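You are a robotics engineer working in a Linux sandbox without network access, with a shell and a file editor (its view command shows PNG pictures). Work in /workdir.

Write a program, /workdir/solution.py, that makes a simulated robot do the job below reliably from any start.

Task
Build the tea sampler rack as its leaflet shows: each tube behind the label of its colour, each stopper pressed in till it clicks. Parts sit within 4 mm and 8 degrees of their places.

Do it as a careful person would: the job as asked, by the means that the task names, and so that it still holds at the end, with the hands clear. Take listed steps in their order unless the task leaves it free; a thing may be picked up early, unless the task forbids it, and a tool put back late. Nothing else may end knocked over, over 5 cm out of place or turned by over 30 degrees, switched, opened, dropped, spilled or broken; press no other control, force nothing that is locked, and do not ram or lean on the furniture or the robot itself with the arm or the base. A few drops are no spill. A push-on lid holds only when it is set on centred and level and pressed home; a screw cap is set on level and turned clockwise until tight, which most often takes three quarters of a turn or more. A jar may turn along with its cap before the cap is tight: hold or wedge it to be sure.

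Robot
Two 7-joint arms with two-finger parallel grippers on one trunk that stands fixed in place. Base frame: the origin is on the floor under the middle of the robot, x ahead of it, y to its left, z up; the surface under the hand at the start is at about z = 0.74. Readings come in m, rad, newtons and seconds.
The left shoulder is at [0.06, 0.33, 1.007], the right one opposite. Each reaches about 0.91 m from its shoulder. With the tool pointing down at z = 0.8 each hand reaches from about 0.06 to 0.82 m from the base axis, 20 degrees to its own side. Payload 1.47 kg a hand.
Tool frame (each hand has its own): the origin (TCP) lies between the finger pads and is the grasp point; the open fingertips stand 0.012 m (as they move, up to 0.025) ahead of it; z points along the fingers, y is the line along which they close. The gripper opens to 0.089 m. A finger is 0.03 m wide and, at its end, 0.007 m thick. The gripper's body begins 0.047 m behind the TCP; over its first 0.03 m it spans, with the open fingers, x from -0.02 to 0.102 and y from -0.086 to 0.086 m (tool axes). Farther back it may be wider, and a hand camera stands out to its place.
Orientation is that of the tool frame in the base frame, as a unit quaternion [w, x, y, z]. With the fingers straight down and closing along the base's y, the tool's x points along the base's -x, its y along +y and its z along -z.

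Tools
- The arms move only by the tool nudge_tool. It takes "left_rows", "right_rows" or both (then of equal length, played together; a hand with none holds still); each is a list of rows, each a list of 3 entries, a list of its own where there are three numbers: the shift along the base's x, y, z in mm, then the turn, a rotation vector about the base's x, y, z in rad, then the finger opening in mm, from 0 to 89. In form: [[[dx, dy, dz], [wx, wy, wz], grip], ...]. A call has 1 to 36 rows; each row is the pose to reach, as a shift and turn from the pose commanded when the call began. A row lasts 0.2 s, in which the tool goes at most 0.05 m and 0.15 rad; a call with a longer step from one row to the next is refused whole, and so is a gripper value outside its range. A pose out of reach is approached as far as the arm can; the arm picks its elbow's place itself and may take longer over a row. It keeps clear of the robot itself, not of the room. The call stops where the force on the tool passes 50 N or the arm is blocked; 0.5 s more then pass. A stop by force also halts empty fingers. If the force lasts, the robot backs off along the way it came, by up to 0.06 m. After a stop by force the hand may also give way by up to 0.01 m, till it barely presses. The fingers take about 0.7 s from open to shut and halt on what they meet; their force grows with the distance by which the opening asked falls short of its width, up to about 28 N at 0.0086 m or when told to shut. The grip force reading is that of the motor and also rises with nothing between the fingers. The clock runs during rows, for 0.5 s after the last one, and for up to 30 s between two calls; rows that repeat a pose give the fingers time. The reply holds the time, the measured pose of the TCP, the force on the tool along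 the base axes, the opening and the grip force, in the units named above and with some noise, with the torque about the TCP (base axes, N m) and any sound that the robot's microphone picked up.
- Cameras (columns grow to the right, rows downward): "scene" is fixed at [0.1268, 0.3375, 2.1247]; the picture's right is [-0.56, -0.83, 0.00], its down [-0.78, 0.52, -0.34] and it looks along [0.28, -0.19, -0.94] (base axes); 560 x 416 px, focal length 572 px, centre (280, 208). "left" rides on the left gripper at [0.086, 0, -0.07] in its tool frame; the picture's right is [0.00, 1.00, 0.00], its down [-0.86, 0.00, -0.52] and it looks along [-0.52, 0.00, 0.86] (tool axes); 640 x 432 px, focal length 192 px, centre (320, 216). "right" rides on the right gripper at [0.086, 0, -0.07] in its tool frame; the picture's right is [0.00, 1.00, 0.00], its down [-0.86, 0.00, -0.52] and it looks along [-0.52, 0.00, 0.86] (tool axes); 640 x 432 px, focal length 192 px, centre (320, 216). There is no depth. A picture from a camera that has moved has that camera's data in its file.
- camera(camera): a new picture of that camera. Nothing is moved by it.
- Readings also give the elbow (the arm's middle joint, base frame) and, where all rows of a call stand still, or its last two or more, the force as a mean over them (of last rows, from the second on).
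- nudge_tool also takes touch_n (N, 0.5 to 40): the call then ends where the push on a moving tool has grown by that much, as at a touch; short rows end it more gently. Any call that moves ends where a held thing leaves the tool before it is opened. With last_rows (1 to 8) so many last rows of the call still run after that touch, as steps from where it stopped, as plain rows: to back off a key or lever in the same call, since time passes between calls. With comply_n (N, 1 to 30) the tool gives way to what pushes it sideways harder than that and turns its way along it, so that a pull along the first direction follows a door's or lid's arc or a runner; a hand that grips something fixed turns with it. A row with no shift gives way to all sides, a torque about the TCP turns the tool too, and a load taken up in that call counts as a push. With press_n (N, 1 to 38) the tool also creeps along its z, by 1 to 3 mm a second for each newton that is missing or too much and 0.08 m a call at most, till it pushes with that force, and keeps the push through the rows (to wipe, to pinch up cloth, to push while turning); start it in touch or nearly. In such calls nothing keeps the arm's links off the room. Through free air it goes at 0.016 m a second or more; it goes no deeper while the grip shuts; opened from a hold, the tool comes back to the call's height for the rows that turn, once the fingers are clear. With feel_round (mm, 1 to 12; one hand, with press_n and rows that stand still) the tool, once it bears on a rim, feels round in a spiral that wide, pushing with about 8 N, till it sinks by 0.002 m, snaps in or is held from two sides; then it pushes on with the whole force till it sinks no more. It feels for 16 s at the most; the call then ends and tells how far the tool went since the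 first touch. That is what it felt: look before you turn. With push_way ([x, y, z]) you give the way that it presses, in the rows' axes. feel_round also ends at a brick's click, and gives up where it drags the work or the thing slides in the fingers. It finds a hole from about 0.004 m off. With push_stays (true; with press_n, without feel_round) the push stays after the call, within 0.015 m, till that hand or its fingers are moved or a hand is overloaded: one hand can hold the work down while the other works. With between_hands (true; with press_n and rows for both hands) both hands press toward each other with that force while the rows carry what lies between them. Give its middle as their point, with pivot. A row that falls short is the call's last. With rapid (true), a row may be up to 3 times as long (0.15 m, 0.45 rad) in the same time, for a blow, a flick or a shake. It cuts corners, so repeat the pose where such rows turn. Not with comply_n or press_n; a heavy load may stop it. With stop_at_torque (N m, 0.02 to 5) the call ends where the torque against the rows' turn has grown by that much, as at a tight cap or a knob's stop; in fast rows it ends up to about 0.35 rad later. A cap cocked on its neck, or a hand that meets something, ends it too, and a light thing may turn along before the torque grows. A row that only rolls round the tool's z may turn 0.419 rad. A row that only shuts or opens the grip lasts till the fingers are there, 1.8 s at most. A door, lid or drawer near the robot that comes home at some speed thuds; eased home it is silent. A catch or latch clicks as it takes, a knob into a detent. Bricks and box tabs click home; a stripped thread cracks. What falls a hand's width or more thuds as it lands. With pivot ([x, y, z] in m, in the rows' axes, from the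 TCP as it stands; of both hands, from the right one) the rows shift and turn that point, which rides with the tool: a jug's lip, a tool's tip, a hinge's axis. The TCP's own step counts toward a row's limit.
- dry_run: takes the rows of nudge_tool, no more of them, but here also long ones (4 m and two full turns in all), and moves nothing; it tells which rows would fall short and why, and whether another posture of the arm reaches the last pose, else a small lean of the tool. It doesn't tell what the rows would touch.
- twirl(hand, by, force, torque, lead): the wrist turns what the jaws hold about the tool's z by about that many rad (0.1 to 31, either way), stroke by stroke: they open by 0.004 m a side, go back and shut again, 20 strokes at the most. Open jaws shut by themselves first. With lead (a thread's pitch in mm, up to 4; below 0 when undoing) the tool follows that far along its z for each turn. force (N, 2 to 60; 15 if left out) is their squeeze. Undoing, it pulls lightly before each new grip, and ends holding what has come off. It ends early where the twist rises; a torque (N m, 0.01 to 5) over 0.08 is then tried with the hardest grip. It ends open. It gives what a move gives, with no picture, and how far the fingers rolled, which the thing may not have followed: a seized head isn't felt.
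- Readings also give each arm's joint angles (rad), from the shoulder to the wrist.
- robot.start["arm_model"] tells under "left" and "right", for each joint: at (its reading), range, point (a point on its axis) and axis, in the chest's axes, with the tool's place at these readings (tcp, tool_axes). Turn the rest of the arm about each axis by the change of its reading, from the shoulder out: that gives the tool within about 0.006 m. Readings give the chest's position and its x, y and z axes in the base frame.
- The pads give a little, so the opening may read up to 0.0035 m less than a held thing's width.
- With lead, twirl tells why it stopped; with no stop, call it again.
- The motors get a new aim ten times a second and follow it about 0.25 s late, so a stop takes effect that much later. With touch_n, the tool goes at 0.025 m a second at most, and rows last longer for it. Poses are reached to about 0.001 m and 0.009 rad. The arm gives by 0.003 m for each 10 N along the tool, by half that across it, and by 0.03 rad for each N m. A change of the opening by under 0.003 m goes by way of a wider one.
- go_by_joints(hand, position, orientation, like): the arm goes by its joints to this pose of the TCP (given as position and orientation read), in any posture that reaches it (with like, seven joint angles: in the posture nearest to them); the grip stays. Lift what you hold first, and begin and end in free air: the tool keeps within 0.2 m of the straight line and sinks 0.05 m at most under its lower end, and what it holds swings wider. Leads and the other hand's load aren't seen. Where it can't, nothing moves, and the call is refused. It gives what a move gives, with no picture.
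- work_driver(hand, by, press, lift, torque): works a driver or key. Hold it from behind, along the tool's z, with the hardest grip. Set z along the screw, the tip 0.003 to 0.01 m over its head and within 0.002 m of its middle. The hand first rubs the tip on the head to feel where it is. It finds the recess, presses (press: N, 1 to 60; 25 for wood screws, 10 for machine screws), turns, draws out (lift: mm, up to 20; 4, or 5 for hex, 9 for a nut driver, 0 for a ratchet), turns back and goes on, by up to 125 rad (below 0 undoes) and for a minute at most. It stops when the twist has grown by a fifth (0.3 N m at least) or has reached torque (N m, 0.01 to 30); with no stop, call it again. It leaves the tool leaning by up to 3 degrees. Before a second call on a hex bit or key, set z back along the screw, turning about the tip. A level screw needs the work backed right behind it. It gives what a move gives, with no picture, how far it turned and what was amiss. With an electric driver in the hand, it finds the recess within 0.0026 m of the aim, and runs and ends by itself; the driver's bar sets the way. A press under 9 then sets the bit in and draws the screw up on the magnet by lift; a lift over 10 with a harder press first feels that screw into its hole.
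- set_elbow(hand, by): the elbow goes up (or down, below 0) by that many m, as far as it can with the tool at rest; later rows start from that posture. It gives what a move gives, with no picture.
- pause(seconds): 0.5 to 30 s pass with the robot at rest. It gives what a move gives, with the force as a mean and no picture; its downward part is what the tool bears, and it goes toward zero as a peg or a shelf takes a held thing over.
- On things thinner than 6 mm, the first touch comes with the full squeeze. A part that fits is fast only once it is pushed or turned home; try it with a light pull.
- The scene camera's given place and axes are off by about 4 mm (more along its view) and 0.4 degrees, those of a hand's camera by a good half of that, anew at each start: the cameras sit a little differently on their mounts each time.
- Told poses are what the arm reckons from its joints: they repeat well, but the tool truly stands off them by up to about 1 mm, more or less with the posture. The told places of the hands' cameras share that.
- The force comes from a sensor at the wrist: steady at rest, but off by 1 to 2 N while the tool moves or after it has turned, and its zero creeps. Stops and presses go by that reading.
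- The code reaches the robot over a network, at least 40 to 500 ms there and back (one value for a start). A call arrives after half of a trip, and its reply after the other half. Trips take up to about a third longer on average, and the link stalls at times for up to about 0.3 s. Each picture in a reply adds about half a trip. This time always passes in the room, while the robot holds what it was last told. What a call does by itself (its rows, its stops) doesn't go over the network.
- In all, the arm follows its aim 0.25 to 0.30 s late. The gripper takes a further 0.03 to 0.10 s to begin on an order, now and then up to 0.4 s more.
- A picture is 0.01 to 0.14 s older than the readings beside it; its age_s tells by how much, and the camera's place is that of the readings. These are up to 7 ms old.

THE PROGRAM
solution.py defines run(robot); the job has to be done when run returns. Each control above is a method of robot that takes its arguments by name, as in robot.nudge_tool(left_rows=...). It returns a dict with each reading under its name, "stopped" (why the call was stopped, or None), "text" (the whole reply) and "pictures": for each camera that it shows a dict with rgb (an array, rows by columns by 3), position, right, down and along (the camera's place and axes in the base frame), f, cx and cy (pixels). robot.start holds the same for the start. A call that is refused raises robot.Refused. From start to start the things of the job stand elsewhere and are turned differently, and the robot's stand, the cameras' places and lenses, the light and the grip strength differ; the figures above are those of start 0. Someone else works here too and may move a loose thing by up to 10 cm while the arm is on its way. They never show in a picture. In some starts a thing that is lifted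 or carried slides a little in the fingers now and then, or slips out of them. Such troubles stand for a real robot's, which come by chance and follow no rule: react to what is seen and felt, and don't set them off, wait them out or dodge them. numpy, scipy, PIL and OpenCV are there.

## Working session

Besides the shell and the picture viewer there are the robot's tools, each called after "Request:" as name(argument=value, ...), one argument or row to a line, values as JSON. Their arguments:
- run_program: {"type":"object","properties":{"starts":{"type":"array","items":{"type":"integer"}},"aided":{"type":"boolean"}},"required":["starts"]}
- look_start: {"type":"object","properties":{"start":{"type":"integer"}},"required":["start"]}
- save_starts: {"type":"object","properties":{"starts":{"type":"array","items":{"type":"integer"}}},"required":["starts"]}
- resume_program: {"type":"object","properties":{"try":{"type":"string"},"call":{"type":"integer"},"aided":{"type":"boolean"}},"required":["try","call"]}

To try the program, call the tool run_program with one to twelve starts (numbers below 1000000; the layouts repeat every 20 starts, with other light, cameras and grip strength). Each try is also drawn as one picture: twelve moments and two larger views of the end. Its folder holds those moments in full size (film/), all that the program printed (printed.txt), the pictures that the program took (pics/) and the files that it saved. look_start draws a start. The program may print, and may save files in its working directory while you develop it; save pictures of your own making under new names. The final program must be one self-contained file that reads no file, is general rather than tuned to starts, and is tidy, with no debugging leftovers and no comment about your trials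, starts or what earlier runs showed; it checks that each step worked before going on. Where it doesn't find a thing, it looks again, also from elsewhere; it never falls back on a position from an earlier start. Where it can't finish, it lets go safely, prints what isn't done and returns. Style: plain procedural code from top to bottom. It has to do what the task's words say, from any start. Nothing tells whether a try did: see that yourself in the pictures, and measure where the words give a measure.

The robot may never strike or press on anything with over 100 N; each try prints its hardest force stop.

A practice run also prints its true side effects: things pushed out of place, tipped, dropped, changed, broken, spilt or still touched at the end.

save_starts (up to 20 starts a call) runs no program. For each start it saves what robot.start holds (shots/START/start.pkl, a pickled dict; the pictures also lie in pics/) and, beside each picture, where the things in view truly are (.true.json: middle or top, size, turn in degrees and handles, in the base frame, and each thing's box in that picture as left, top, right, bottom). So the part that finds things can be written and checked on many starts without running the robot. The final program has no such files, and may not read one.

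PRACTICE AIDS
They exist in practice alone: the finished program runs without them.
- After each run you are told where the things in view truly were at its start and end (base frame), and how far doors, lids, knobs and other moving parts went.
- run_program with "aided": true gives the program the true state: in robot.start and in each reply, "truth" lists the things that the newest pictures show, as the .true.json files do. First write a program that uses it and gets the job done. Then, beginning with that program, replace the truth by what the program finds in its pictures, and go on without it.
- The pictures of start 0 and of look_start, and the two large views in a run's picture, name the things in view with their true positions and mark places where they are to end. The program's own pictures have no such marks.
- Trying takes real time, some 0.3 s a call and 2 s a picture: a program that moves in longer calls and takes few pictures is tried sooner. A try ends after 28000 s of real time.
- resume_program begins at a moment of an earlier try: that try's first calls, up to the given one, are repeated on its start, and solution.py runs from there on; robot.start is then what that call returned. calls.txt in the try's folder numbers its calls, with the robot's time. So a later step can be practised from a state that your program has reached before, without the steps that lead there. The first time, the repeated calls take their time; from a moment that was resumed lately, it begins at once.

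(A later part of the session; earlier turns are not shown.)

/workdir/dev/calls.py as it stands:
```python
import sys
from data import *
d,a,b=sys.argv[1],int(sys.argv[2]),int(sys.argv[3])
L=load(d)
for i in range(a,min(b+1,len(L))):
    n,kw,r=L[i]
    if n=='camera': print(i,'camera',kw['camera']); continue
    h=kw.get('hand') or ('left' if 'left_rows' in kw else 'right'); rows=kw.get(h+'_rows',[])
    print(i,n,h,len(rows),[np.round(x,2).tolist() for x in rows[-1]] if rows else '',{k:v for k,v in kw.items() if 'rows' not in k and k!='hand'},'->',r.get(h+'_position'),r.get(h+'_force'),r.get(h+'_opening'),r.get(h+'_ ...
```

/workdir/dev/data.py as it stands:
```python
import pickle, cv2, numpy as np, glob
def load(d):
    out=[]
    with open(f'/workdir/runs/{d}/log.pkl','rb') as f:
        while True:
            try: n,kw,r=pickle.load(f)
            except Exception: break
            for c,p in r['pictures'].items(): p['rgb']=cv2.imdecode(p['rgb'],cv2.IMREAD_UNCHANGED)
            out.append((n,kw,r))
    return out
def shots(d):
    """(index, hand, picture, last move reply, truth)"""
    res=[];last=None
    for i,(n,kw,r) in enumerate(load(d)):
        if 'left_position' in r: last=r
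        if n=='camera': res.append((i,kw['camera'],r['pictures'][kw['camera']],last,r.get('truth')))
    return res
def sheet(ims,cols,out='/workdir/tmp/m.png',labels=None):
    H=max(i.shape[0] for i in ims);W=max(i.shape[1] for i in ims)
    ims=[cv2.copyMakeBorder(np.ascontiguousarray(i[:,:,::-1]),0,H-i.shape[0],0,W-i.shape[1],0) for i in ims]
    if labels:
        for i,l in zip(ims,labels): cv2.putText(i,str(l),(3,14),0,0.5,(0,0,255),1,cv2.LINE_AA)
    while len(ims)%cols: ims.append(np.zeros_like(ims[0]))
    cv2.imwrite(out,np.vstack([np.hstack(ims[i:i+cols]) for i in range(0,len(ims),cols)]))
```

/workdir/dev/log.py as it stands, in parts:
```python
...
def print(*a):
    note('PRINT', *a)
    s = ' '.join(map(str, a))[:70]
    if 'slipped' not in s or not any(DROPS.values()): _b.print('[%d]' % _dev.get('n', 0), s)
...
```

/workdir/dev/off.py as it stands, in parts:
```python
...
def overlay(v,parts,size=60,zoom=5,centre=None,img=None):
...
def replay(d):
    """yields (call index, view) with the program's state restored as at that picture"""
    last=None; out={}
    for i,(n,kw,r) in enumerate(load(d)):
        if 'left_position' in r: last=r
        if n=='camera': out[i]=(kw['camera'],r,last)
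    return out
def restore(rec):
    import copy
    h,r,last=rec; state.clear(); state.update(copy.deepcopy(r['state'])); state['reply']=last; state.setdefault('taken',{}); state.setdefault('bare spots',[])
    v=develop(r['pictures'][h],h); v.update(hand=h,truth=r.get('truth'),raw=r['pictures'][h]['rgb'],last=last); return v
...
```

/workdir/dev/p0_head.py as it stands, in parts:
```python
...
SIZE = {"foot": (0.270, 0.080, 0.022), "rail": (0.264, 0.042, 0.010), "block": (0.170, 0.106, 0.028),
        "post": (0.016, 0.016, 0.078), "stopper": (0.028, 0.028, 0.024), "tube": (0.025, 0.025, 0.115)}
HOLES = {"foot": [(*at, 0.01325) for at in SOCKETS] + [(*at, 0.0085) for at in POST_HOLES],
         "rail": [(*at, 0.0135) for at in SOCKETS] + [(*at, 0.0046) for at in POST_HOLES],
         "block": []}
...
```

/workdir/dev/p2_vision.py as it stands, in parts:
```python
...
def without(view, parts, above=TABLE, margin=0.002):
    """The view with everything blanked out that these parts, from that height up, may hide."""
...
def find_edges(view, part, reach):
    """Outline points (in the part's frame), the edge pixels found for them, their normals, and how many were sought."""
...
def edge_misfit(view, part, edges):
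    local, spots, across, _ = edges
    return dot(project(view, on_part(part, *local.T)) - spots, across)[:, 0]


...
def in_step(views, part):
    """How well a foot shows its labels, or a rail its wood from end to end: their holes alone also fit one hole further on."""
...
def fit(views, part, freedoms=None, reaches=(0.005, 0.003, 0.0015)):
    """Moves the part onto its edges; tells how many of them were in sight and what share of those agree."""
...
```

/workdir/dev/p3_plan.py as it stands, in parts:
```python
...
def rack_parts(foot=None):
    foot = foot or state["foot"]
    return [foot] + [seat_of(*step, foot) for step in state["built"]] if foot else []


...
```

Request:
run_program(
  starts=[120,121,122,123,125,126,127,128,129,130],
  aided=true,
)

```text
start 120: the program ran to its end; ended at 576 s after 262 calls; force stops 0; side effects: none; picture: runs/018_start120/film.png
truly, at the start (base frame, m): slate rack foot middle [0.411, 0.01, 0.751], turned 65.0 degrees; rack post middle [0.35, -0.17, 0.779], turned -60.0 degrees; rack post middle [0.424, -0.317, 0.779], turned -94.0 degrees; rack rail middle [0.568, -0.015, 0.745], turned -102.0 degrees; red sample tube middle [0.511, 0.231, 0.803], turned -115.0 degrees; cream sample tube middle [0.473, 0.281, 0.803], turned -115.0 degrees; green sample tube middle [0.537, 0.285, 0.803], turned -115.0 degrees; yellow sample tube middle [0.498, 0.336, 0.803], turned -115.0 degrees; blue sample tube middle [0.562, 0.34, 0.803], turned -115.0 degrees; tube stopper middle [0.524, -0.195, 0.752], turned -99.0 degrees; tube stopper middle [0.435, -0.274, 0.752], turned -54.0 degrees; tube stopper middle [0.628, -0.283, 0.752], turned -85.0 degrees; tube stopper middle [0.454, -0.208,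 0.752], turned -98.0 degrees; tube stopper middle [0.603, -0.347, 0.752], turned -106.0 degrees; filling block middle [0.511, 0.297, 0.754], turned -115.0 degrees; leaflet middle [0.779, 0.234, 0.873], turned -94.0 degrees
truly, at the end (base frame, m): slate rack foot middle [0.411, 0.01, 0.751], turned 65.0 degrees; rack post middle [0.461, 0.117, 0.787], turned -10.0 degrees; rack post middle [0.361, -0.097, 0.787], turned -59.0 degrees; rack rail middle [0.411, 0.01, 0.817], turned -115.0 degrees; red sample tube middle [0.375, -0.066, 0.805], turned -115.0 degrees; cream sample tube middle [0.393, -0.028, 0.805], turned -115.0 degrees; green sample tube middle [0.411, 0.009, 0.805], turned -115.0 degrees; yellow sample tube middle [0.428, 0.048, 0.805], turned -115.0 degrees; blue sample tube middle [0.446, 0.086, 0.805], turned -115.0 degrees; tube stopper middle [0.411, 0.009, 0.864], turned -170.0 degrees; tube stopper middle [0.375, -0.066, 0.864], turned -56.0 degrees; tube stopper middle [0.446, 0.086, 0.864], turned 174.0 degrees; tube stopper middle [0.393, -0.028, 0.864], turned -169.0 degrees; tube stopper middle [0.428, 0.048, 0.864], turned 168.0 degrees
[154] Trouble: the stopper is not where it was.
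[262] The rack is built.
built 13, t=576, real 753 s

start 121: the program ran to its end; ended at 792 s after 349 calls; force stops 0; side effects: none; picture: runs/018_start121/film.png
truly, at the start (base frame, m): slate rack foot middle [0.275, 0.074, 0.751], turned 94.0 degrees; rack post middle [0.336, -0.245, 0.779], turned -96.0 degrees; rack post middle [0.272, -0.291, 0.779], turned -74.0 degrees; rack rail middle [0.447, -0.151, 0.745], turned -68.0 degrees; red sample tube middle [0.472, 0.156, 0.803], turned -71.0 degrees; cream sample tube middle [0.409, 0.165, 0.803], turned -71.0 degrees; green sample tube middle [0.452, 0.212, 0.803], turned -71.0 degrees; yellow sample tube middle [0.39, 0.222, 0.803], turned -71.0 degrees; blue sample tube middle [0.432, 0.269, 0.803], turned -71.0 degrees; tube stopper middle [0.339, -0.333, 0.752], turned -110.0 degrees; tube stopper middle [0.402, -0.353, 0.752], turned 72.0 degrees; tube stopper middle [0.319, -0.448, 0.752], turned 97.0 degrees; tube stopper middle [0.499, -0.351, 0.752], turned -84.0 degrees; tube stopper middle [0.371, -0.473, 0.752], turned -82.0 degrees; filling block middle [0.426, 0.203, 0.754], turned -71.0 degrees; leaflet middle [0.681, -0.32, 0.873], turned 90.0 degrees
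truly, at the end (base frame, m): slate rack foot middle [0.276, 0.074, 0.751], turned 95.0 degrees; rack post middle [0.285, -0.043, 0.787], turned -62.0 degrees; rack post middle [0.266, 0.192, 0.787], turned 34.0 degrees; rack rail middle [0.276, 0.075, 0.817], turned -86.0 degrees; red sample tube middle [0.282, -0.009, 0.805], turned -87.0 degrees; cream sample tube middle [0.279, 0.032, 0.805], turned -85.0 degrees; green sample tube middle [0.276, 0.075, 0.805], turned -86.0 degrees; yellow sample tube middle [0.272, 0.116, 0.805], turned -86.0 degrees; blue sample tube middle [0.27, 0.158, 0.805], turned -74.0 degrees; tube stopper middle [0.276, 0.075, 0.864], turned -106.0 degrees; tube stopper middle [0.282, -0.009, 0.864], turned 76.0 degrees; tube stopper middle [0.279, 0.032, 0.864], turned 116.0 degrees; tube stopper middle [0.27, 0.158, 0.864], turned -141.0 degrees; tube stopper middle [0.272, 0.116, 0.864], turned 17.0 degrees; filling block middle [0.426, 0.203, 0.754], turned -71.0 degrees; leaflet middle [0.681, -0.32, 0.873], turned 90.0 degrees
[176] Trouble: the stopper slipped out of the fingers.
[230] Trouble: the stopper slipped out of the fingers.
[349] The rack is built.
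built 13, t=791, real 1039 s

start 122: the program ran to its end; ended at 666 s after 308 calls; force stops 0; side effects: none; picture: runs/018_start122/film.png
truly, at the start (base frame, m): slate rack foot middle [0.352, -0.031, 0.751], turned 128.0 degrees; rack post middle [0.388, -0.216, 0.779], turned -82.0 degrees; rack post middle [0.307, -0.33, 0.779], turned -117.0 degrees; rack rail middle [0.532, -0.119, 0.745], turned -92.0 degrees; red sample tube middle [0.453, 0.224, 0.803], turned -78.0 degrees; cream sample tube middle [0.392, 0.242, 0.803], turned -78.0 degrees; green sample tube middle [0.441, 0.283, 0.803], turned -78.0 degrees; yellow sample tube middle [0.38, 0.3, 0.803], turned -78.0 degrees; blue sample tube middle [0.428, 0.341, 0.803], turned -78.0 degrees; tube stopper middle [0.367, -0.266, 0.752], turned -78.0 degrees; tube stopper middle [0.446, -0.227, 0.752], turned -105.0 degrees; tube stopper middle [0.413, -0.44, 0.752], turned 156.0 degrees; tube stopper middle [0.439, -0.313, 0.752], turned -115.0 degrees; tube stopper middle [0.478, -0.401, 0.752], turned -54.0 degrees; filling block middle [0.413, 0.277, 0.754], turned -78.0 degrees; leaflet middle [0.709, 0.203, 0.873], turned -94.0 degrees
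truly, at the end (base frame, m): slate rack foot middle [0.352, -0.031, 0.751], turned 128.0 degrees; rack post middle [0.28, 0.063, 0.787], turned 174.0 degrees; rack rail middle [0.352, -0.031, 0.817], turned 128.0 degrees; red sample tube middle [0.404, -0.098, 0.805], turned -52.0 degrees; cream sample tube middle [0.377, -0.064, 0.805], turned -43.0 degrees; green sample tube middle [0.353, -0.03, 0.805], turned -52.0 degrees; yellow sample tube middle [0.326, 0.002, 0.805], turned -52.0 degrees; blue sample tube middle [0.301, 0.035, 0.805], turned -58.0 degrees; tube stopper middle [0.353, -0.03, 0.864], turned 124.0 degrees; tube stopper middle [0.326, 0.002, 0.864], turned 68.0 degrees; tube stopper middle [0.404, -0.098, 0.864], turned 28.0 degrees; tube stopper middle [0.377, -0.064, 0.864], turned 103.0 degrees; tube stopper middle [0.301, 0.035, 0.864], turned 161.0 degrees; filling block middle [0.413, 0.277, 0.754], turned -78.0 degrees; leaflet middle [0.681, -0.27, 0.873], turned 90.0 degrees; mini tea cake middle [0.4, 0.74, 0.75], turned -75.0 degrees
[63] Trouble: the right hand fell short of its goal (stopped in row 17 (rig
[102] Trouble: the rail does not go in.
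[308] The rack is built.
built 13, t=666, real 889 s

start 123: the program ran to its end; ended at 481 s after 237 calls; force stops 0; side effects: none; picture: runs/018_start123/film.png
truly, at the start (base frame, m): slate rack foot middle [0.387, 0.004, 0.751], turned -108.0 degrees; rack post middle [0.295, -0.212, 0.779], turned -74.0 degrees; rack post middle [0.394, -0.172, 0.779], turned -59.0 degrees; rack rail middle [0.529, -0.029, 0.745], turned -88.0 degrees; red sample tube middle [0.538, 0.246, 0.803], turned -88.0 degrees; cream sample tube middle [0.482, 0.274, 0.803], turned -88.0 degrees; green sample tube middle [0.537, 0.305, 0.803], turned -88.0 degrees; yellow sample tube middle [0.48, 0.334, 0.803], turned -88.0 degrees; blue sample tube middle [0.535, 0.365, 0.803], turned -88.0 degrees; tube stopper middle [0.399, -0.224, 0.752], turned -57.0 degrees; tube stopper middle [0.464, -0.178, 0.752], turned -69.0 degrees; tube stopper middle [0.542, -0.288, 0.752], turned -121.0 degrees; tube stopper middle [0.34, -0.299, 0.752], turned -103.0 degrees; tube stopper middle [0.402, -0.301, 0.752], turned -152.0 degrees; filling block middle [0.509, 0.305, 0.754], turned -88.0 degrees; leaflet middle [0.707, 0.221, 0.873], turned -93.0 degrees
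truly, at the end (base frame, m): slate rack foot middle [0.387, 0.004, 0.751], turned -108.0 degrees; rack post middle [0.35, -0.108, 0.787], turned -60.0 degrees; rack rail middle [0.387, 0.004, 0.817], turned -108.0 degrees; red sample tube middle [0.413, 0.083, 0.805], turned -108.0 degrees; cream sample tube middle [0.4, 0.044, 0.805], turned -108.0 degrees; green sample tube middle [0.387, 0.004, 0.805], turned -108.0 degrees; yellow sample tube middle [0.373, -0.036, 0.806], turned -109.0 degrees; blue sample tube middle [0.361, -0.076, 0.805], turned -108.0 degrees; tube stopper middle [0.4, 0.044, 0.864], turned -75.0 degrees; tube stopper middle [0.373, -0.036, 0.864], turned -118.0 degrees; tube stopper middle [0.361, -0.076, 0.864], turned 147.0 degrees; tube stopper middle [0.387, 0.004, 0.864], turned -138.0 degrees; tube stopper middle [0.413, 0.083, 0.864], turned 174.0 degrees; filling block middle [0.509, 0.305, 0.754], turned -88.0 degrees; leaflet middle [0.707, 0.221, 0.873], turned -93.0 degrees
[237] The rack is built.
built 13, t=481, real 667 s

start 125: the program ran to its end; ended at 500 s after 235 calls; force stops 0; side effects: none; picture: runs/018_start125/film.png
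truly, at the start (base frame, m): slate rack foot middle [0.391, 0.013, 0.751], turned 124.0 degrees; rack post middle [0.37, -0.167, 0.779], turned -92.0 degrees; rack post middle [0.283, -0.231, 0.779], turned -66.0 degrees; rack rail middle [0.535, 0.304, 0.745], turned 87.0 degrees; red sample tube middle [0.44, 0.271, 0.803], turned -56.0 degrees; cream sample tube middle [0.377, 0.265, 0.803], turned -56.0 degrees; green sample tube middle [0.407, 0.321, 0.803], turned -56.0 degrees; yellow sample tube middle [0.343, 0.315, 0.803], turned -56.0 degrees; blue sample tube middle [0.373, 0.371, 0.803], turned -56.0 degrees; tube stopper middle [0.555, -0.146, 0.752], turned -69.0 degrees; tube stopper middle [0.373, -0.257, 0.752], turned -113.0 degrees; tube stopper middle [0.547, -0.329, 0.752], turned -98.0 degrees; tube stopper middle [0.482, -0.181, 0.752], turned -94.0 degrees; tube stopper middle [0.54, -0.203, 0.752], turned -95.0 degrees; filling block middle [0.383, 0.305, 0.754], turned -56.0 degrees; leaflet middle [0.729, 0.28, 0.873], turned -92.0 degrees
truly, at the end (base frame, m): slate rack foot middle [0.391, 0.013, 0.751], turned 124.0 degrees; rack post middle [0.457, -0.084, 0.787], turned -88.0 degrees; rack rail middle [0.391, 0.013, 0.817], turned 124.0 degrees; red sample tube middle [0.438, -0.056, 0.805], turned -56.0 degrees; cream sample tube middle [0.415, -0.021, 0.805], turned -56.0 degrees; green sample tube middle [0.391, 0.014, 0.805], turned -55.0 degrees; yellow sample tube middle [0.368, 0.048, 0.805], turned -56.0 degrees; blue sample tube middle [0.344, 0.083, 0.805], turned -56.0 degrees; tube stopper middle [0.344, 0.083, 0.864], turned -110.0 degrees; tube stopper middle [0.438, -0.056, 0.864], turned -93.0 degrees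; tube stopper middle [0.368, 0.048, 0.864], turned -138.0 degrees; tube stopper middle [0.415, -0.021, 0.864], turned -105.0 degrees; tube stopper middle [0.391, 0.014, 0.864], turned -136.0 degrees; leaflet middle [0.731, -0.17, 0.873], turned 90.0 degrees; filling block middle [0.383, 0.305, 0.754], turned -56.0 degrees
[235] The rack is built.
built 13, t=500, real 662 s

start 126: the program ran to its end; ended at 534 s after 235 calls; force stops 0; side effects: none; picture: runs/018_start126/film.png
truly, at the start (base frame, m): slate rack foot middle [0.37, -0.037, 0.751], turned -103.0 degrees; rack post middle [0.347, -0.227, 0.779], turned -113.0 degrees; rack post middle [0.256, -0.229, 0.779], turned -52.0 degrees; rack rail middle [0.525, -0.002, 0.745], turned 99.0 degrees; red sample tube middle [0.335, 0.223, 0.803], turned -74.0 degrees; cream sample tube middle [0.273, 0.236, 0.803], turned -74.0 degrees; green sample tube middle [0.318, 0.281, 0.803], turned -74.0 degrees; yellow sample tube middle [0.256, 0.294, 0.803], turned -74.0 degrees; blue sample tube middle [0.301, 0.338, 0.803], turned -74.0 degrees; tube stopper middle [0.393, -0.233, 0.752], turned -105.0 degrees; tube stopper middle [0.387, -0.28, 0.752], turned -92.0 degrees; tube stopper middle [0.331, -0.378, 0.752], turned -137.0 degrees; tube stopper middle [0.531, -0.277, 0.752], turned -85.0 degrees; tube stopper middle [0.533, -0.223, 0.752], turned -75.0 degrees; leaflet middle [0.681, -0.22, 0.873], turned 90.0 degrees; filling block middle [0.291, 0.273, 0.754], turned -74.0 degrees
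truly, at the end (base frame, m): slate rack foot middle [0.37, -0.037, 0.751], turned -103.0 degrees; rack post middle [0.396, 0.078, 0.787], turned -81.0 degrees; rack post middle [0.343, -0.152, 0.787], turned -50.0 degrees; rack rail middle [0.37, -0.036, 0.817], turned 77.0 degrees; red sample tube middle [0.389, 0.045, 0.805], turned -103.0 degrees; cream sample tube middle [0.38, 0.004, 0.805], turned -103.0 degrees; green sample tube middle [0.37, -0.037, 0.805], turned -103.0 degrees; yellow sample tube middle [0.36, -0.078, 0.805], turned -102.0 degrees; blue sample tube middle [0.351, -0.119, 0.805], turned -101.0 degrees; tube stopper middle [0.389, 0.045, 0.864], turned -104.0 degrees; tube stopper middle [0.38, 0.004, 0.864], turned -120.0 degrees; tube stopper middle [0.37, -0.037, 0.864], turned -151.0 degrees; tube stopper middle [0.36, -0.078, 0.864], turned -140.0 degrees; tube stopper middle [0.351, -0.119, 0.864], turned -161.0 degrees; filling block middle [0.291, 0.273, 0.754], turned -74.0 degrees; leaflet middle [0.681, 0.26, 0.873], turned -89.0 degrees
[235] The rack is built.
built 13, t=533, real 716 s

start 127: the program ran to its end; ended at 449 s after 230 calls; force stops 0; side effects: none; picture: runs/018_start127/film.png
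truly, at the start (base frame, m): slate rack foot middle [0.343, -0.094, 0.751], turned -86.0 degrees; rack post middle [0.255, -0.279, 0.779], turned -126.0 degrees; rack post middle [0.244, -0.342, 0.779], turned -71.0 degrees; rack rail middle [0.525, -0.138, 0.745], turned 83.0 degrees; red sample tube middle [0.494, 0.048, 0.803], turned -115.0 degrees; cream sample tube middle [0.456, 0.099, 0.803], turned -115.0 degrees; green sample tube middle [0.519, 0.102, 0.803], turned -115.0 degrees; yellow sample tube middle [0.481, 0.153, 0.803], turned -115.0 degrees; blue sample tube middle [0.545, 0.157, 0.803], turned -115.0 degrees; tube stopper middle [0.302, -0.291, 0.752], turned 6.0 degrees; tube stopper middle [0.521, -0.344, 0.752], turned -95.0 degrees; tube stopper middle [0.321, -0.339, 0.752], turned -93.0 degrees; tube stopper middle [0.452, -0.316, 0.752], turned -111.0 degrees; tube stopper middle [0.397, -0.325, 0.752], turned -127.0 degrees; leaflet middle [0.681, -0.27, 0.873], turned 90.0 degrees; filling block middle [0.494, 0.114, 0.754], turned -115.0 degrees
truly, at the end (base frame, m): slate rack foot middle [0.343, -0.094, 0.751], turned -86.0 degrees; rack post middle [0.336, 0.024, 0.787], turned 88.0 degrees; rack rail middle [0.344, -0.095, 0.817], turned 94.0 degrees; red sample tube middle [0.338, -0.011, 0.805], turned -86.0 degrees; cream sample tube middle [0.341, -0.053, 0.805], turned -86.0 degrees; green sample tube middle [0.344, -0.095, 0.805], turned -86.0 degrees; yellow sample tube middle [0.347, -0.136, 0.805], turned -86.0 degrees; blue sample tube middle [0.35, -0.178, 0.805], turned -86.0 degrees; tube stopper middle [0.347, -0.136, 0.864], turned -6.0 degrees; tube stopper middle [0.35, -0.178, 0.864], turned -91.0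 degrees; tube stopper middle [0.344, -0.095, 0.864], turned -103.0 degrees; tube stopper middle [0.341, -0.053, 0.864], turned -107.0 degrees; tube stopper middle [0.338, -0.011, 0.864], turned -77.0 degrees; filling block middle [0.494, 0.114, 0.754], turned -115.0 degrees
[230] The rack is built.
built 13, t=449, real 621 s

start 128: the program ran to its end; ended at 475 s after 231 calls; force stops 0; side effects: none; picture: runs/018_start128/film.png
truly, at the start (base frame, m): slate rack foot middle [0.454, -0.099, 0.751], turned -104.0 degrees; rack post middle [0.342, -0.321, 0.779], turned -93.0 degrees; rack post middle [0.451, -0.304, 0.779], turned -113.0 degrees; rack rail middle [0.28, -0.16, 0.745], turned 92.0 degrees; red sample tube middle [0.39, 0.135, 0.803], turned -113.0 degrees; cream sample tube middle [0.35, 0.185, 0.803], turned -113.0 degrees; green sample tube middle [0.414, 0.191, 0.803], turned -113.0 degrees; yellow sample tube middle [0.374, 0.24, 0.803], turned -113.0 degrees; blue sample tube middle [0.437, 0.246, 0.803], turned -113.0 degrees; tube stopper middle [0.404, -0.283, 0.752], turned 49.0 degrees; tube stopper middle [0.29, -0.34, 0.752], turned -117.0 degrees; tube stopper middle [0.359, -0.376, 0.752], turned -97.0 degrees; tube stopper middle [0.412, -0.4, 0.752], turned -83.0 degrees; tube stopper middle [0.516, -0.321, 0.752], turned -94.0 degrees; filling block middle [0.388, 0.201, 0.754], turned -113.0 degrees; leaflet middle [0.681, -0.32, 0.873], turned 90.0 degrees
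truly, at the end (base frame, m): slate rack foot middle [0.454, -0.099, 0.751], turned -104.0 degrees; rack post middle [0.426, -0.213, 0.787], turned -77.0 degrees; rack post middle [0.482, 0.016, 0.787], turned -51.0 degrees; rack rail middle [0.454, -0.098, 0.817], turned 76.0 degrees; red sample tube middle [0.473, -0.017, 0.805], turned -104.0 degrees; cream sample tube middle [0.463, -0.058, 0.805], turned -104.0 degrees; green sample tube middle [0.454, -0.098, 0.805], turned -111.0 degrees; yellow sample tube middle [0.444, -0.139, 0.805], turned -103.0 degrees; blue sample tube middle [0.434, -0.18, 0.805], turned -104.0 degrees; tube stopper middle [0.444, -0.139, 0.864], turned -144.0 degrees; tube stopper middle [0.454, -0.098, 0.864], turned -131.0 degrees; tube stopper middle [0.463, -0.058, 0.864], turned -112.0 degrees; tube stopper middle [0.473, -0.017, 0.864], turned -22.0 degrees; tube stopper middle [0.434, -0.18, 0.864], turned 178.0 degrees; filling block middle [0.388, 0.201, 0.754], turned -113.0 degrees; leaflet middle [0.71, 0.169, 0.873], turned -94.0 degrees
[231] The rack is built.
built 13, t=475, real 635 s

start 129: the program ran to its end; ended at 646 s after 287 calls; force stops 0; side effects: none; picture: runs/018_start129/film.png
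truly, at the start (base frame, m): slate rack foot middle [0.502, 0.043, 0.751], turned 55.0 degrees; rack post middle [0.519, -0.126, 0.779], turned -104.0 degrees; rack post middle [0.496, -0.219, 0.779], turned -84.0 degrees; rack rail middle [0.657, 0.111, 0.745], turned -91.0 degrees; red sample tube middle [0.456, 0.289, 0.803], turned -125.0 degrees; cream sample tube middle [0.427, 0.345, 0.803], turned -125.0 degrees; green sample tube middle [0.491, 0.338, 0.803], turned -125.0 degrees; yellow sample tube middle [0.462, 0.395, 0.803], turned -125.0 degrees; blue sample tube middle [0.525, 0.388, 0.803], turned -125.0 degrees; tube stopper middle [0.691, -0.072, 0.752], turned -126.0 degrees; tube stopper middle [0.551, -0.179, 0.752], turned -72.0 degrees; tube stopper middle [0.446, -0.271, 0.752], turned 177.0 degrees; tube stopper middle [0.677, -0.139, 0.752], turned -56.0 degrees; tube stopper middle [0.644, -0.247, 0.752], turned -100.0 degrees; filling block middle [0.468, 0.354, 0.754], turned -125.0 degrees
truly, at the end (base frame, m): slate rack foot middle [0.502, 0.043, 0.751], turned 55.0 degrees; rack post middle [0.569, 0.14, 0.787], turned -63.0 degrees; rack post middle [0.435, -0.054, 0.787], turned -59.0 degrees; rack rail middle [0.502, 0.043, 0.817], turned -125.0 degrees; red sample tube middle [0.455, -0.026, 0.805], turned -125.0 degrees; cream sample tube middle [0.479, 0.009, 0.805], turned -125.0 degrees; green sample tube middle [0.503, 0.043, 0.805], turned -125.0 degrees; yellow sample tube middle [0.527, 0.078, 0.805], turned -125.0 degrees; blue sample tube middle [0.551, 0.112, 0.805], turned -125.0 degrees; tube stopper middle [0.551, 0.112, 0.864], turned 134.0 degrees; tube stopper middle [0.479, 0.009, 0.864], turned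 167.0 degrees; tube stopper middle [0.455, -0.026, 0.864], turned 128.0 degrees; tube stopper middle [0.527, 0.078, 0.864], turned -165.0 degrees; tube stopper middle [0.503, 0.043, 0.864], turned -118.0 degrees; leaflet middle [0.831, -0.12, 0.873], turned 90.0 degrees
[170] Trouble: the stopper slipped out of the fingers.
[287] The rack is built.
built 13, t=646, real 824 s

start 130: the program ran to its end; ended at 461 s after 236 calls; force stops 0; side effects: none; picture: runs/018_start130/film.png
truly, at the start (base frame, m): slate rack foot middle [0.476, 0.063, 0.751], turned 70.0 degrees; rack post middle [0.351, -0.176, 0.779], turned -119.0 degrees; rack post middle [0.414, -0.142, 0.779], turned -106.0 degrees; rack rail middle [0.624, -0.008, 0.745], turned -89.0 degrees; red sample tube middle [0.504, 0.285, 0.803], turned -93.0 degrees; cream sample tube middle [0.45, 0.318, 0.803], turned -93.0 degrees; green sample tube middle [0.507, 0.345, 0.803], turned -93.0 degrees; yellow sample tube middle [0.453, 0.378, 0.803], turned -93.0 degrees; blue sample tube middle [0.511, 0.405, 0.803], turned -93.0 degrees; tube stopper middle [0.624, -0.188, 0.752], turned -98.0 degrees; tube stopper middle [0.451, -0.24, 0.752], turned -103.0 degrees; tube stopper middle [0.498, -0.336, 0.752], turned -124.0 degrees; tube stopper middle [0.537, -0.111, 0.752], turned -89.0 degrees; tube stopper middle [0.512, -0.165, 0.752], turned -66.0 degrees; filling block middle [0.479, 0.346, 0.754], turned -93.0 degrees; leaflet middle [0.786, 0.346, 0.873], turned -86.0 degrees
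truly, at the end (base frame, m): slate rack foot middle [0.476, 0.063, 0.751], turned 70.0 degrees; rack post middle [0.435, -0.048, 0.787], turned -109.0 degrees; rack post middle [0.517, 0.173, 0.787], turned -66.0 degrees; rack rail middle [0.476, 0.062, 0.817], turned -111.0 degrees; red sample tube middle [0.447, -0.016, 0.805], turned -111.0 degrees; cream sample tube middle [0.462, 0.023, 0.805], turned -110.0 degrees; green sample tube middle [0.476, 0.062, 0.805], turned -111.0 degrees; yellow sample tube middle [0.491, 0.102, 0.805], turned -111.0 degrees; blue sample tube middle [0.505, 0.141, 0.805], turned -110.0 degrees; tube stopper middle [0.505, 0.141, 0.864], turned 167.0 degrees; tube stopper middle [0.447, -0.016, 0.864], turned -139.0 degrees; tube stopper middle [0.462, 0.023, 0.864], turned -144.0 degrees; tube stopper middle [0.491, 0.102, 0.864], turned -123.0 degrees; tube stopper middle [0.476, 0.062, 0.864], turned -101.0 degrees; filling block middle [0.479, 0.346, 0.754], turned -93.0 degrees; leaflet middle [0.781, -0.17, 0.873], turned 90.0 degrees
[236] The rack is built.
built 13, t=461, real 639 s
```

```bash
cd /workdir/dev && sed -n '/^\[5[4-9]\]/,/^\[13[0-9]\]/p' ../runs/018_start122/notes.txt | grep -v 'stray?' | cut -c1-190 | head -70; python3 calls.py 018_start122 60 64 j | cut -c1-250
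```

```text
[54]    t=102.3 heard=None stopped=stopped in row 5 (right hand): the force on the tool changed by as much as was a
[54] lower [ 0.3  0.2 14.9] sag [0.2 0.5] [0.0, -0.3, 0.0] True None
[55]    t=103.7 heard=None stopped=stopped in row 4 (right hand): the force on the tool changed by as much as was a
[55] lower [ 0.2  0.3 14.7] sag [-0.4 -0.2] [-0.3, -0.4, 0.0] True None
[56]    t=106.9 heard=None stopped=stopped in row 3 (right hand): it sank and bears again, or is held from two side
[56] feel  it sank and bears again, or is held from two side None [[0.0003, -0.0014, -0.0131]]
[59] TRUTH seat post [ 0.7 -0.9  0. ] tilt 0 thought 0
[59] seated post [0.2 0.5 1. ] score 1.00
[59] == rail (0.0, 0.0) t=110
[62] rail  [ 2.4 -0.1] agree 1.00 of 238 
[62] pick rail right turn 2.04 lean 0.00 cost 3.65 [0.117, 0.335, 0.325, 2.035, -0.145, 0.792, -1.0]
[63]    t=121.5 heard=None stopped=stopped in row 17 (right hand): the force on the tool changed by as much as was 
[63] PRINT Trouble: the right hand fell short of its goal (stopped in row 17 (right hand): the force on the tool changed by as much as was asked; the commanded pose now lies on the row's lin
[80] rack foot [0.1 0.3] -0.01 deg agree 1.00 of 329 1
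[80] seated post [ 0.7 -0.6  1.6] score 1.00
[80] seated post [-0.4  0.2 -2.2] score 0.84
[80] survey ['red', 'cream', 'green', 'yellow', 'blue'] [('bloc', '', [0.413, 0.277], 0.0, ''), ('tube', 'red', [0.453, 0.225], 0.67, ''), ('tube', 'cream', [0.392, 0.242], 0.94, ''), ('tube
[86] TRUTH [('ck rail', [0.523, -0.062, 0.745], 0)]
[86] == rail (0.0, 0.0) t=171
[90] rail  [ 0.6 -0.1] agree 1.00 of 238 
[90] pick rail right turn 5.28 lean 0.00 cost 3.59 [0.145, 0.414, 0.419, 1.939, -0.222, 0.836, 2.292]
[92] rail  [-0.   0.7] agree 0.94 of 204 
[93] opening 0.0419
[97] TRUTH held rail [2.4 0.1 0.2] tilt 0 thought 0
[97] rack foot [0.5 0.2] -0.04 deg agree 1.00 of 56 1
[98] place rail right turn 1.72 cost 0.14 [0.106, -0.028, 0.691, 2.377, 0.028, 0.784, -1.447]
[99] lower [-0.1  0.4  0. ] sag [-0.5 -0.9] [0.1, 0.0, -0.6] False None
[100]    t=210.9 heard=None stopped=stopped in row 5 (right hand): the force on the tool changed by as much as was a
[100] lower [ 0.2  0.4 16.3] sag [-0.1 -0.8] [0.0, 0.2, 0.4] True None
[101]    t=212.4 heard=None stopped=stopped in row 5 (right hand): the force on the tool changed by as much as was a
[101] lower [ 0.8  0.5 16.3] sag [-0.5 -0.9] [0.1, 0.0, 0.8] True None
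[102] feel  None [[0.0029, 0.0001, 0.0001]]
[102] PRINT Trouble: the rail does not go in.
[103] set down rail [0.38  0.12  0.766] turn 1.48 lean 0.00 cost 2.30
[106] TRUTH held rail [ 1.3  0.5 -0.2] tilt 0 thought 0
[107]    t=240.3 heard=None stopped=stopped in row 12 (right hand): the force on the tool changed by as much as was 
[107] lower [1.8 0.3 8. ] sag [-2.8  0.1] [-0.2, 0.0, 0.5] True None
[125] rack foot [-0.  -0.1] -0.12 deg agree 0.99 of 330 1
[125] seated post [ 0.5 -0.4  1.6] score 1.00
[125] seated post [-0.2  0.6 -0.4] score 0.99
[125] survey ['red', 'cream', 'green', 'yellow', 'blue'] [('bloc', '', [0.413, 0.278], 0.0, ''), ('tube', 'red', [0.453, 0.225], 0.81, ''), ('tube', 'cream', [0.392, 0.243], 0.96, ''), ('tub
[132] TRUTH [('ck rail', [0.381, 0.121, 0.745], 0)]
60 nudge_tool right 13 [[248.66, -180.19, 34.71], [0.0, -0.0, 1.14], 62.0] {} -> [0.5298, -0.1182, 0.9105] [-0.2, -0.1, 0.5] 0.0616 [0.098, 0.216, 0.346, 1.957, -0.084, 0.981, -1.045] [('t', '113.3'), ("right joints allow a turn about the tool's z of
61 nudge_tool right 17 [[0.0, -0.0, -75.41], [0.0, 0.0, -0.0], 62.0] {'touch_n': 6} -> [0.5294, -0.118, 0.8347] [-0.1, 0.0, 0.0] 0.0616 [0.117, 0.335, 0.325, 2.035, -0.145, 0.792, -1.0] [('t', '117.3'), ("right joints allow a turn about the tool's z 
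62 camera right
63 nudge_tool right 17 [[2.44, -0.09, -69.0], [0.0, 0.0, -0.0], 62.0] {'touch_n': 5} -> [0.5319, -0.1182, 0.77] [-0.1, -0.3, 0.6] 0.0616 [0.143, 0.475, 0.286, 2.047, -0.211, 0.646, -0.958] [('t', '121.5'), ("right joints allow a turn about the tool's
64 nudge_tool right 11 [[0.0, 0.0, 140.43], [-0.0, -0.0, 0.0], 62.0] {} -> [0.532, -0.118, 0.9103] [-0.1, 0.0, -0.2] 0.0616 [0.096, 0.225, 0.349, 1.944, -0.089, 0.984, -1.04] [('t', '124.3'), ("right joints allow a turn about the tool's z of", '[4.18
```

```bash
cd /workdir/dev && sed -n '/^\[15[0-4]\]/,/^\[18[0-9]\]/p' ../runs/018_start120/notes.txt | cut -c1-190 | head -30; grep 'rail.*agree' ../runs/018_start120/notes.txt | head -4
```

```text
[150] TRUTH seat tube [ 0.4 -0.4 -0.5] tilt 0 thought 0
[150] seated tube blue vote 0.53
[150] == stopper (-0.084, 0.0) t=311
[154] stopper  [ 4.2 -2.6] agree 0.00 of 59 score 0.00
[154] PRINT Trouble: the stopper is not where it was.
[164] rack rail [-0.   0.8] -0.26 deg agree 0.67 of 165 1
[170] rack rail [-0.6 -0.3] 0.35 deg agree 0.59 of 195 1
[170] seated tube blue vote 0.56
[170] seated tube yellow vote 0.91
[170] seated tube green vote 0.74
[170] seated tube cream vote 0.86
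[170] seated tube red vote 0.67
[170] stray? stopper None [ 0.368 -0.349  0.752] tilt 16 score 0.99 True True
[170] stray? stopper None [0.823 0.494 0.756] tilt 100 score 0.35 True True
[170] stray? stopper None [ 0.368 -0.348  0.753] tilt 7 score 0.99 True True
[170] stray? stopper None [0.754 0.423 0.809] tilt 103 score 0.33 False True
[170] stray? stopper None [0.776 0.443 0.794] tilt 107 score 0.45 False True
[170] stray? stopper None [ 0.367 -0.349  0.752] tilt 18 score 0.99 True True
[170] stray? stopper None [0.579 0.345 0.763] tilt 166 score 0.54 True False
[170] stray? stopper None [0.561 0.301 0.764] tilt 154 score 0.44 True False
[170] stray? stopper None [0.396 0.003 0.816] tilt 125 score 0.31 True False
[170] stray? stopper None [0.454 0.125 0.819] tilt 144 score 0.41 True False
[170] survey ['red', 'cream', 'green', 'yellow', 'blue'] [('bloc', '', [0.512, 0.297], 0.0, ''), ('stop', '', [0.525, -0.196], 0.94, ''), ('stop', '', [0.455, -0.209], 0.92, ''), ('stop', ''
[179] TRUTH [('stopper', [0.366, -0.346, 0.752], 0)]
[179] stray? stopper None [ 0.366 -0.345  0.756] tilt 16 score 1.00 True True
[179] stray? stopper None [ 0.365 -0.349  0.754] tilt 26 score 1.00 True True
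[179] stray? stopper None [ 0.366 -0.346  0.755] tilt 10 score 1.00 True True
[179] stray? stopper None [ 0.366 -0.347  0.754] tilt 14 score 1.00 True True
[179] stray? stopper None [ 0.366 -0.345  0.772] tilt 167 score 0.81 False True
[179] == stopper (-0.084, 0.0) t=397
[58] rail  [-0.6  3.3] agree 1.00 of 250 
[60] rail  [0.  0.1] agree 0.88 of 215 
[70] seated rail [[-0.2, 0.6, -0.2], [0.2, 0.3, 0.0]] agree 0.95
[83] rack rail [-0.4  0.1] 0.04 deg agree 0.95 of 21 1
```

```bash
cd /workdir/dev && grep -B6 '\] feel' ../runs/01[1-8]_*/notes.txt | grep 'place \|feel' | cut -c9-170 | sed -E 's/ \[[-0-9., ]*\]$//' | tail -40; python3 - <<'EOF'
from data import *
L=load('018_start122')
for i in (101,102): print(L[i][1].keys(), L[i][2]['text'][:700])
EOF
```

```text
015_start104/notes.txt:[55] feel  it sank and bears again, or is held from two side None [[-0.0058, 0.0002, -0.0139]]
015_start105/notes.txt-[50] place post right turn 3.84 cost 0.55
015_start105/notes.txt:[54] feel  it sank and bears again, or is held from two side None [[-0.0003, -0.0014, -0.0131]]
015_start108/notes.txt-[35] place post right turn 0.67 cost 0.65
015_start108/notes.txt:[39] feel  it sank and bears again, or is held from two side None [[-0.0019, -0.0005, -0.0132]]
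015_start108/notes.txt-[52] place post right turn 1.60 cost 0.07
015_start108/notes.txt:[56] feel  None [[-0.0041, -0.0018, -0.001]]
015_start108/notes.txt-[100] place tube left turn 2.08 cost 1.13
015_start108/notes.txt:[104] feel it sank and bears again, or is held from two sides None [[-0.001, -0.0004, -0.0119]]
016_start110/notes.txt:[87] feel it sank and bears again, or is held from two sides None [[0.0, -0.001, -0.0123]]
016_start111/notes.txt:[41] feel it sank and bears again, or is held from two sides None [[-0.0023, 0.001, -0.0143]]
016_start111/notes.txt:[59] feel it sank and bears again, or is held from two sides None [[-0.001, 0.0002, -0.0131]]
016_start112/notes.txt:[39] feel  it sank and bears again, or is held from two side None [[-0.0004, 0.0003, -0.013]]
016_start112/notes.txt:[56] feel  it sank and bears again, or is held from two side None [[-0.0003, -0.0007, -0.013]]
016_start112/notes.txt:[152] feel it sank and bears again, or is held from two sides None [[0.0002, 0.0012, -0.0127]]
017_start117/notes.txt:[39] feel  it sank and bears again, or is held from two side None [[0.0003, -0.0013, -0.0132]]
017_start118/notes.txt:[89] feel  it sank and bears again, or is held from two side None [[-0.0005, -0.0006, -0.0131]]
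017_start118/notes.txt:[106] feel  it sank and bears again, or is held from two side None [[-0.0004, -0.0001, -0.0129]]
017_start118/notes.txt:[252] feel it sank and bears again, or is held from two sides None [[0.0007, 0.0002, -0.012]]
017_start119/notes.txt:[98] feel  it sank and bears again, or is held from two side None [[-0.0005, -0.0003, -0.0129]]
017_start119/notes.txt-[127] place tube left turn 1.64 cost 0.86
017_start119/notes.txt:[131] feel  None [[0.0007, 0.0007, -0.0007]]
017_start124/notes.txt:[90] feel  it sank and bears again, or is held from two side None [[-0.003, -0.0029, -0.0139]]
017_start124/notes.txt:[107] feel  it sank and bears again, or is held from two side None [[-0.0045, 0.0002, -0.014]]
018_start121/notes.txt:[38] feel  it sank and bears again, or is held from two side None [[0.0011, -0.001, -0.0133]]
018_start121/notes.txt:[55] feel  it sank and bears again, or is held from two side None [[-0.0005, -0.0008, -0.013]]
018_start121/notes.txt:[338] feel  it sank and bears again, or is held from two side snap [[-0.0012, 0.0013, -0.01]]
018_start122/notes.txt:[39] feel  it sank and bears again, or is held from two side None [[-0.0003, -0.0012, -0.0139]]
018_start122/notes.txt:[56] feel  it sank and bears again, or is held from two side None [[0.0003, -0.0014, -0.0131]]
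018_start122/notes.txt-[98] place rail right turn 1.72 cost 0.14
018_start122/notes.txt:[102] feel  None [[0.0029, 0.0001, 0.0001]]
018_start123/notes.txt:[39] feel  it sank and bears again, or is held from two side None [[-0.0005, -0.001, -0.013]]
018_start123/notes.txt:[56] feel  it sank and bears again, or is held from two side None [[-0.0028, -0.0019, -0.014]]
018_start123/notes.txt:[151] feel it sank and bears again, or is held from two sides None [[0.0002, -0.0001, -0.0119]]
018_start125/notes.txt:[54] feel  it sank and bears again, or is held from two side None [[-0.0002, -0.0019, -0.0129]]
018_start126/notes.txt:[55] feel  it sank and bears again, or is held from two side None [[-0.0009, -0.001, -0.0137]]
018_start126/notes.txt:[208] feel  it sank and bears again, or is held from two side snap [[-0.0029, 0.0002, -0.0105]]
018_start126/notes.txt:[225] feel  it sank and bears again, or is held from two side snap [[0.0006, -0.0026, -0.0103]]
018_start127/notes.txt:[39] feel  it sank and bears again, or is held from two side None [[-0.0005, -0.0005, -0.0134]]
018_start129/notes.txt:[39] feel  it sank and bears again, or is held from two side None [[-0.0012, -0.0002, -0.0128]]
dict_keys(['right_rows', 'touch_n']) t: 212.4
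left_position: [0.3597, 0.4195, 1.0597]
left_orientation: [0.0, -0.56, 0.829, 0.0]
left_force: [0.1, 1.3, 0.1]
left_moment: [-0.21, 0.02, 0.01]
left_opening: 0.0888
left_grasp_force: 0.1
left_joint angles: [0.304, -0.642, -0.429, 2.283, -0.255, 1.459, -1.972]
left_elbow: [-0.065, 0.3919, 1.2701]
right_position: [0.3529, -0.0295, 0.8527]
right_orientation: [0.001, 0.443, 0.897, 0.004]
right_force: [0.1, 0.0, 0.8]
right_moment: [-0.01, 0.02, 0.0]
right_opening: 0.0419
right_grasp_force: 28.1
right_joint angles: [0.108, 0.005, 0.689, 2.4, -0.003, 0.73, -1.422]
right_elbow: [0.0981, -0.2921, 1.2999]
right joints allow a turn about the tool's z of: [4.363, -1.571]
chest position: [0.0001
dict_keys(['right_rows', 'press_n', 'feel_round', 'push_way']) t: 229.7
left_position: [0.3597, 0.4196, 1.0597]
left_orientation: [0.0, -0.56, 0.829, 0.0]
left_force: [0.1, 1.2, -0.2]
left_mean force: [0.15, 1.32, 0.04]
left_moment: [-0.2, 0.02, 0.01]
left_opening: 0.0888
left_grasp_force: 0.0
left_joint angles: [0.304, -0.642, -0.429, 2.283, -0.255, 1.459, -1.972]
left_elbow: [-0.065, 0.3919, 1.2701]
right_position: [0.356, -0.029, 0.8529]
right_orientation: [0.002, 0.449, 0.893, 0.003]
right_force: [-0.5, -0.3, 7.3]
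right_mean force: [0.12, -0.23, 7.39]
right_moment: [-0.04, 0.05, 0.08]
right_opening: 0.0419
right_grasp_force: 28.1
right_joint angles: [0.119, 0.017, 0.675, 2.386, -0.017, 0.735, -1.403]
right_elbow: [0.1019, -0.292, 1.2988]
right joint
```

```bash
cd /workdir/dev && cat > t37.py <<'EOF'
from off import *
ims=[]
d,ix=sys.argv[1].split(':'); R=replay(d); vs=[restore(R[int(i)]) for i in ix.split(',')]
guide=[p for p in rack_parts() if p['kind'] in HOLES][-1]
vs=[without(v,rack_parts(),guide['origin'][2]+SIZE[guide['kind']][2]) for v in vs]; f=fit(vs,guide); print(f['agree'],f['sought'],in_step(vs,f))
for v in vs:
    g=fit([v],guide); print(g['agree'],g['sought'],(1000*(g['origin']-f['origin'])).round(1))
    e=find_edges(v,f,0.0015); print(np.c_[1000*e[0][:,:2],edge_misfit(v,f,e)].round(1)[::3].tolist())
    for img in ((np.clip(v['raw']*1.2,0,255)*np.nan_to_num(v['mask'],nan=0.45)[...,None]).astype(np.uint8),):
        ims.append(overlay(v,[f],size=330,zoom=2,img=img))
sheet(ims,3)
EOF
python3 t37.py 018_start120:166,168,170
```

```text
0.5948717948717949 195 1.0
0.8787878787878788 66 [-2.1  0.6  0. ]
[[-127.0, 21.0, -2.0], [-112.0, 21.0, -3.0], [-97.0, 21.0, -3.0], [-82.0, 21.0, -3.0], [-67.0, 21.0, -3.0], [-52.0, 21.0, -3.0], [-37.0, 21.0, -2.5], [-22.0, 21.0, -2.5], [-7.0, 21.0, -2.5], [8.0, 21.0, -2.0], [23.0, 21.0, -2.0], [38.0, 21.0, -2.4], [53.0, 21.0, -2.0], [68.0, 21.0, -2.0], [83.0, 21.0, -2.0], [98.0, 21.0, -1.5], [113.0, 21.0, -1.0], [132.0, 7.0, -0.5], [132.0, 16.0, -0.7], [-132.0, 10.0, -0.6]]
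0.921875 64 [-0.  -0.1  0. ]
[[-127.0, 21.0, -0.3], [-112.0, 21.0, -0.3], [-97.0, 21.0, -0.1], [-82.0, 21.0, -0.2], [-67.0, 21.0, 0.1], [-52.0, 21.0, -0.1], [-37.0, 21.0, -0.2], [-22.0, 21.0, -0.1], [-7.0, 21.0, -0.1], [13.0, 21.0, 0.1], [28.0, 21.0, 0.2], [43.0, 21.0, 0.1], [58.0, 21.0, -0.1], [73.0, 21.0, 0.1], [93.0, 21.0, 0.3], [-122.0, -21.0, 0.1], [-107.0, -21.0, 0.0], [-62.0, -21.0, -3.0], [-132.0, -14.0, -0.0], [-132.0, 4.0, 0.0], [-132.0, 13.0, -0.2]]
0.7083333333333334 72 [ 1.8 -0.7  0. ]
[[-127.0, 21.0, 0.4], [-112.0, 21.0, 0.2], [-52.0, 21.0, -0.1], [132.0, -11.0, -0.9], [-117.0, -21.0, -0.2], [-102.0, -21.0, -0.3], [-87.0, -21.0, -0.4], [-72.0, -21.0, -2.5], [-52.0, -21.0, -2.5], [-37.0, -21.0, -0.2], [-22.0, -21.0, 0.0], [-7.0, -21.0, -2.5], [8.0, -21.0, -2.5], [28.0, -21.0, -2.5], [43.0, -21.0, -2.0], [58.0, -21.0, -2.0], [73.0, -21.0, -0.5], [98.0, -21.0, -0.3], [113.0, -21.0, -0.7], [-132.0, -17.0, 0.1], [-132.0, -8.0, 0.1], [-132.0, 7.0, 0.3], [-132.0, 16.0, 0.3]]
```

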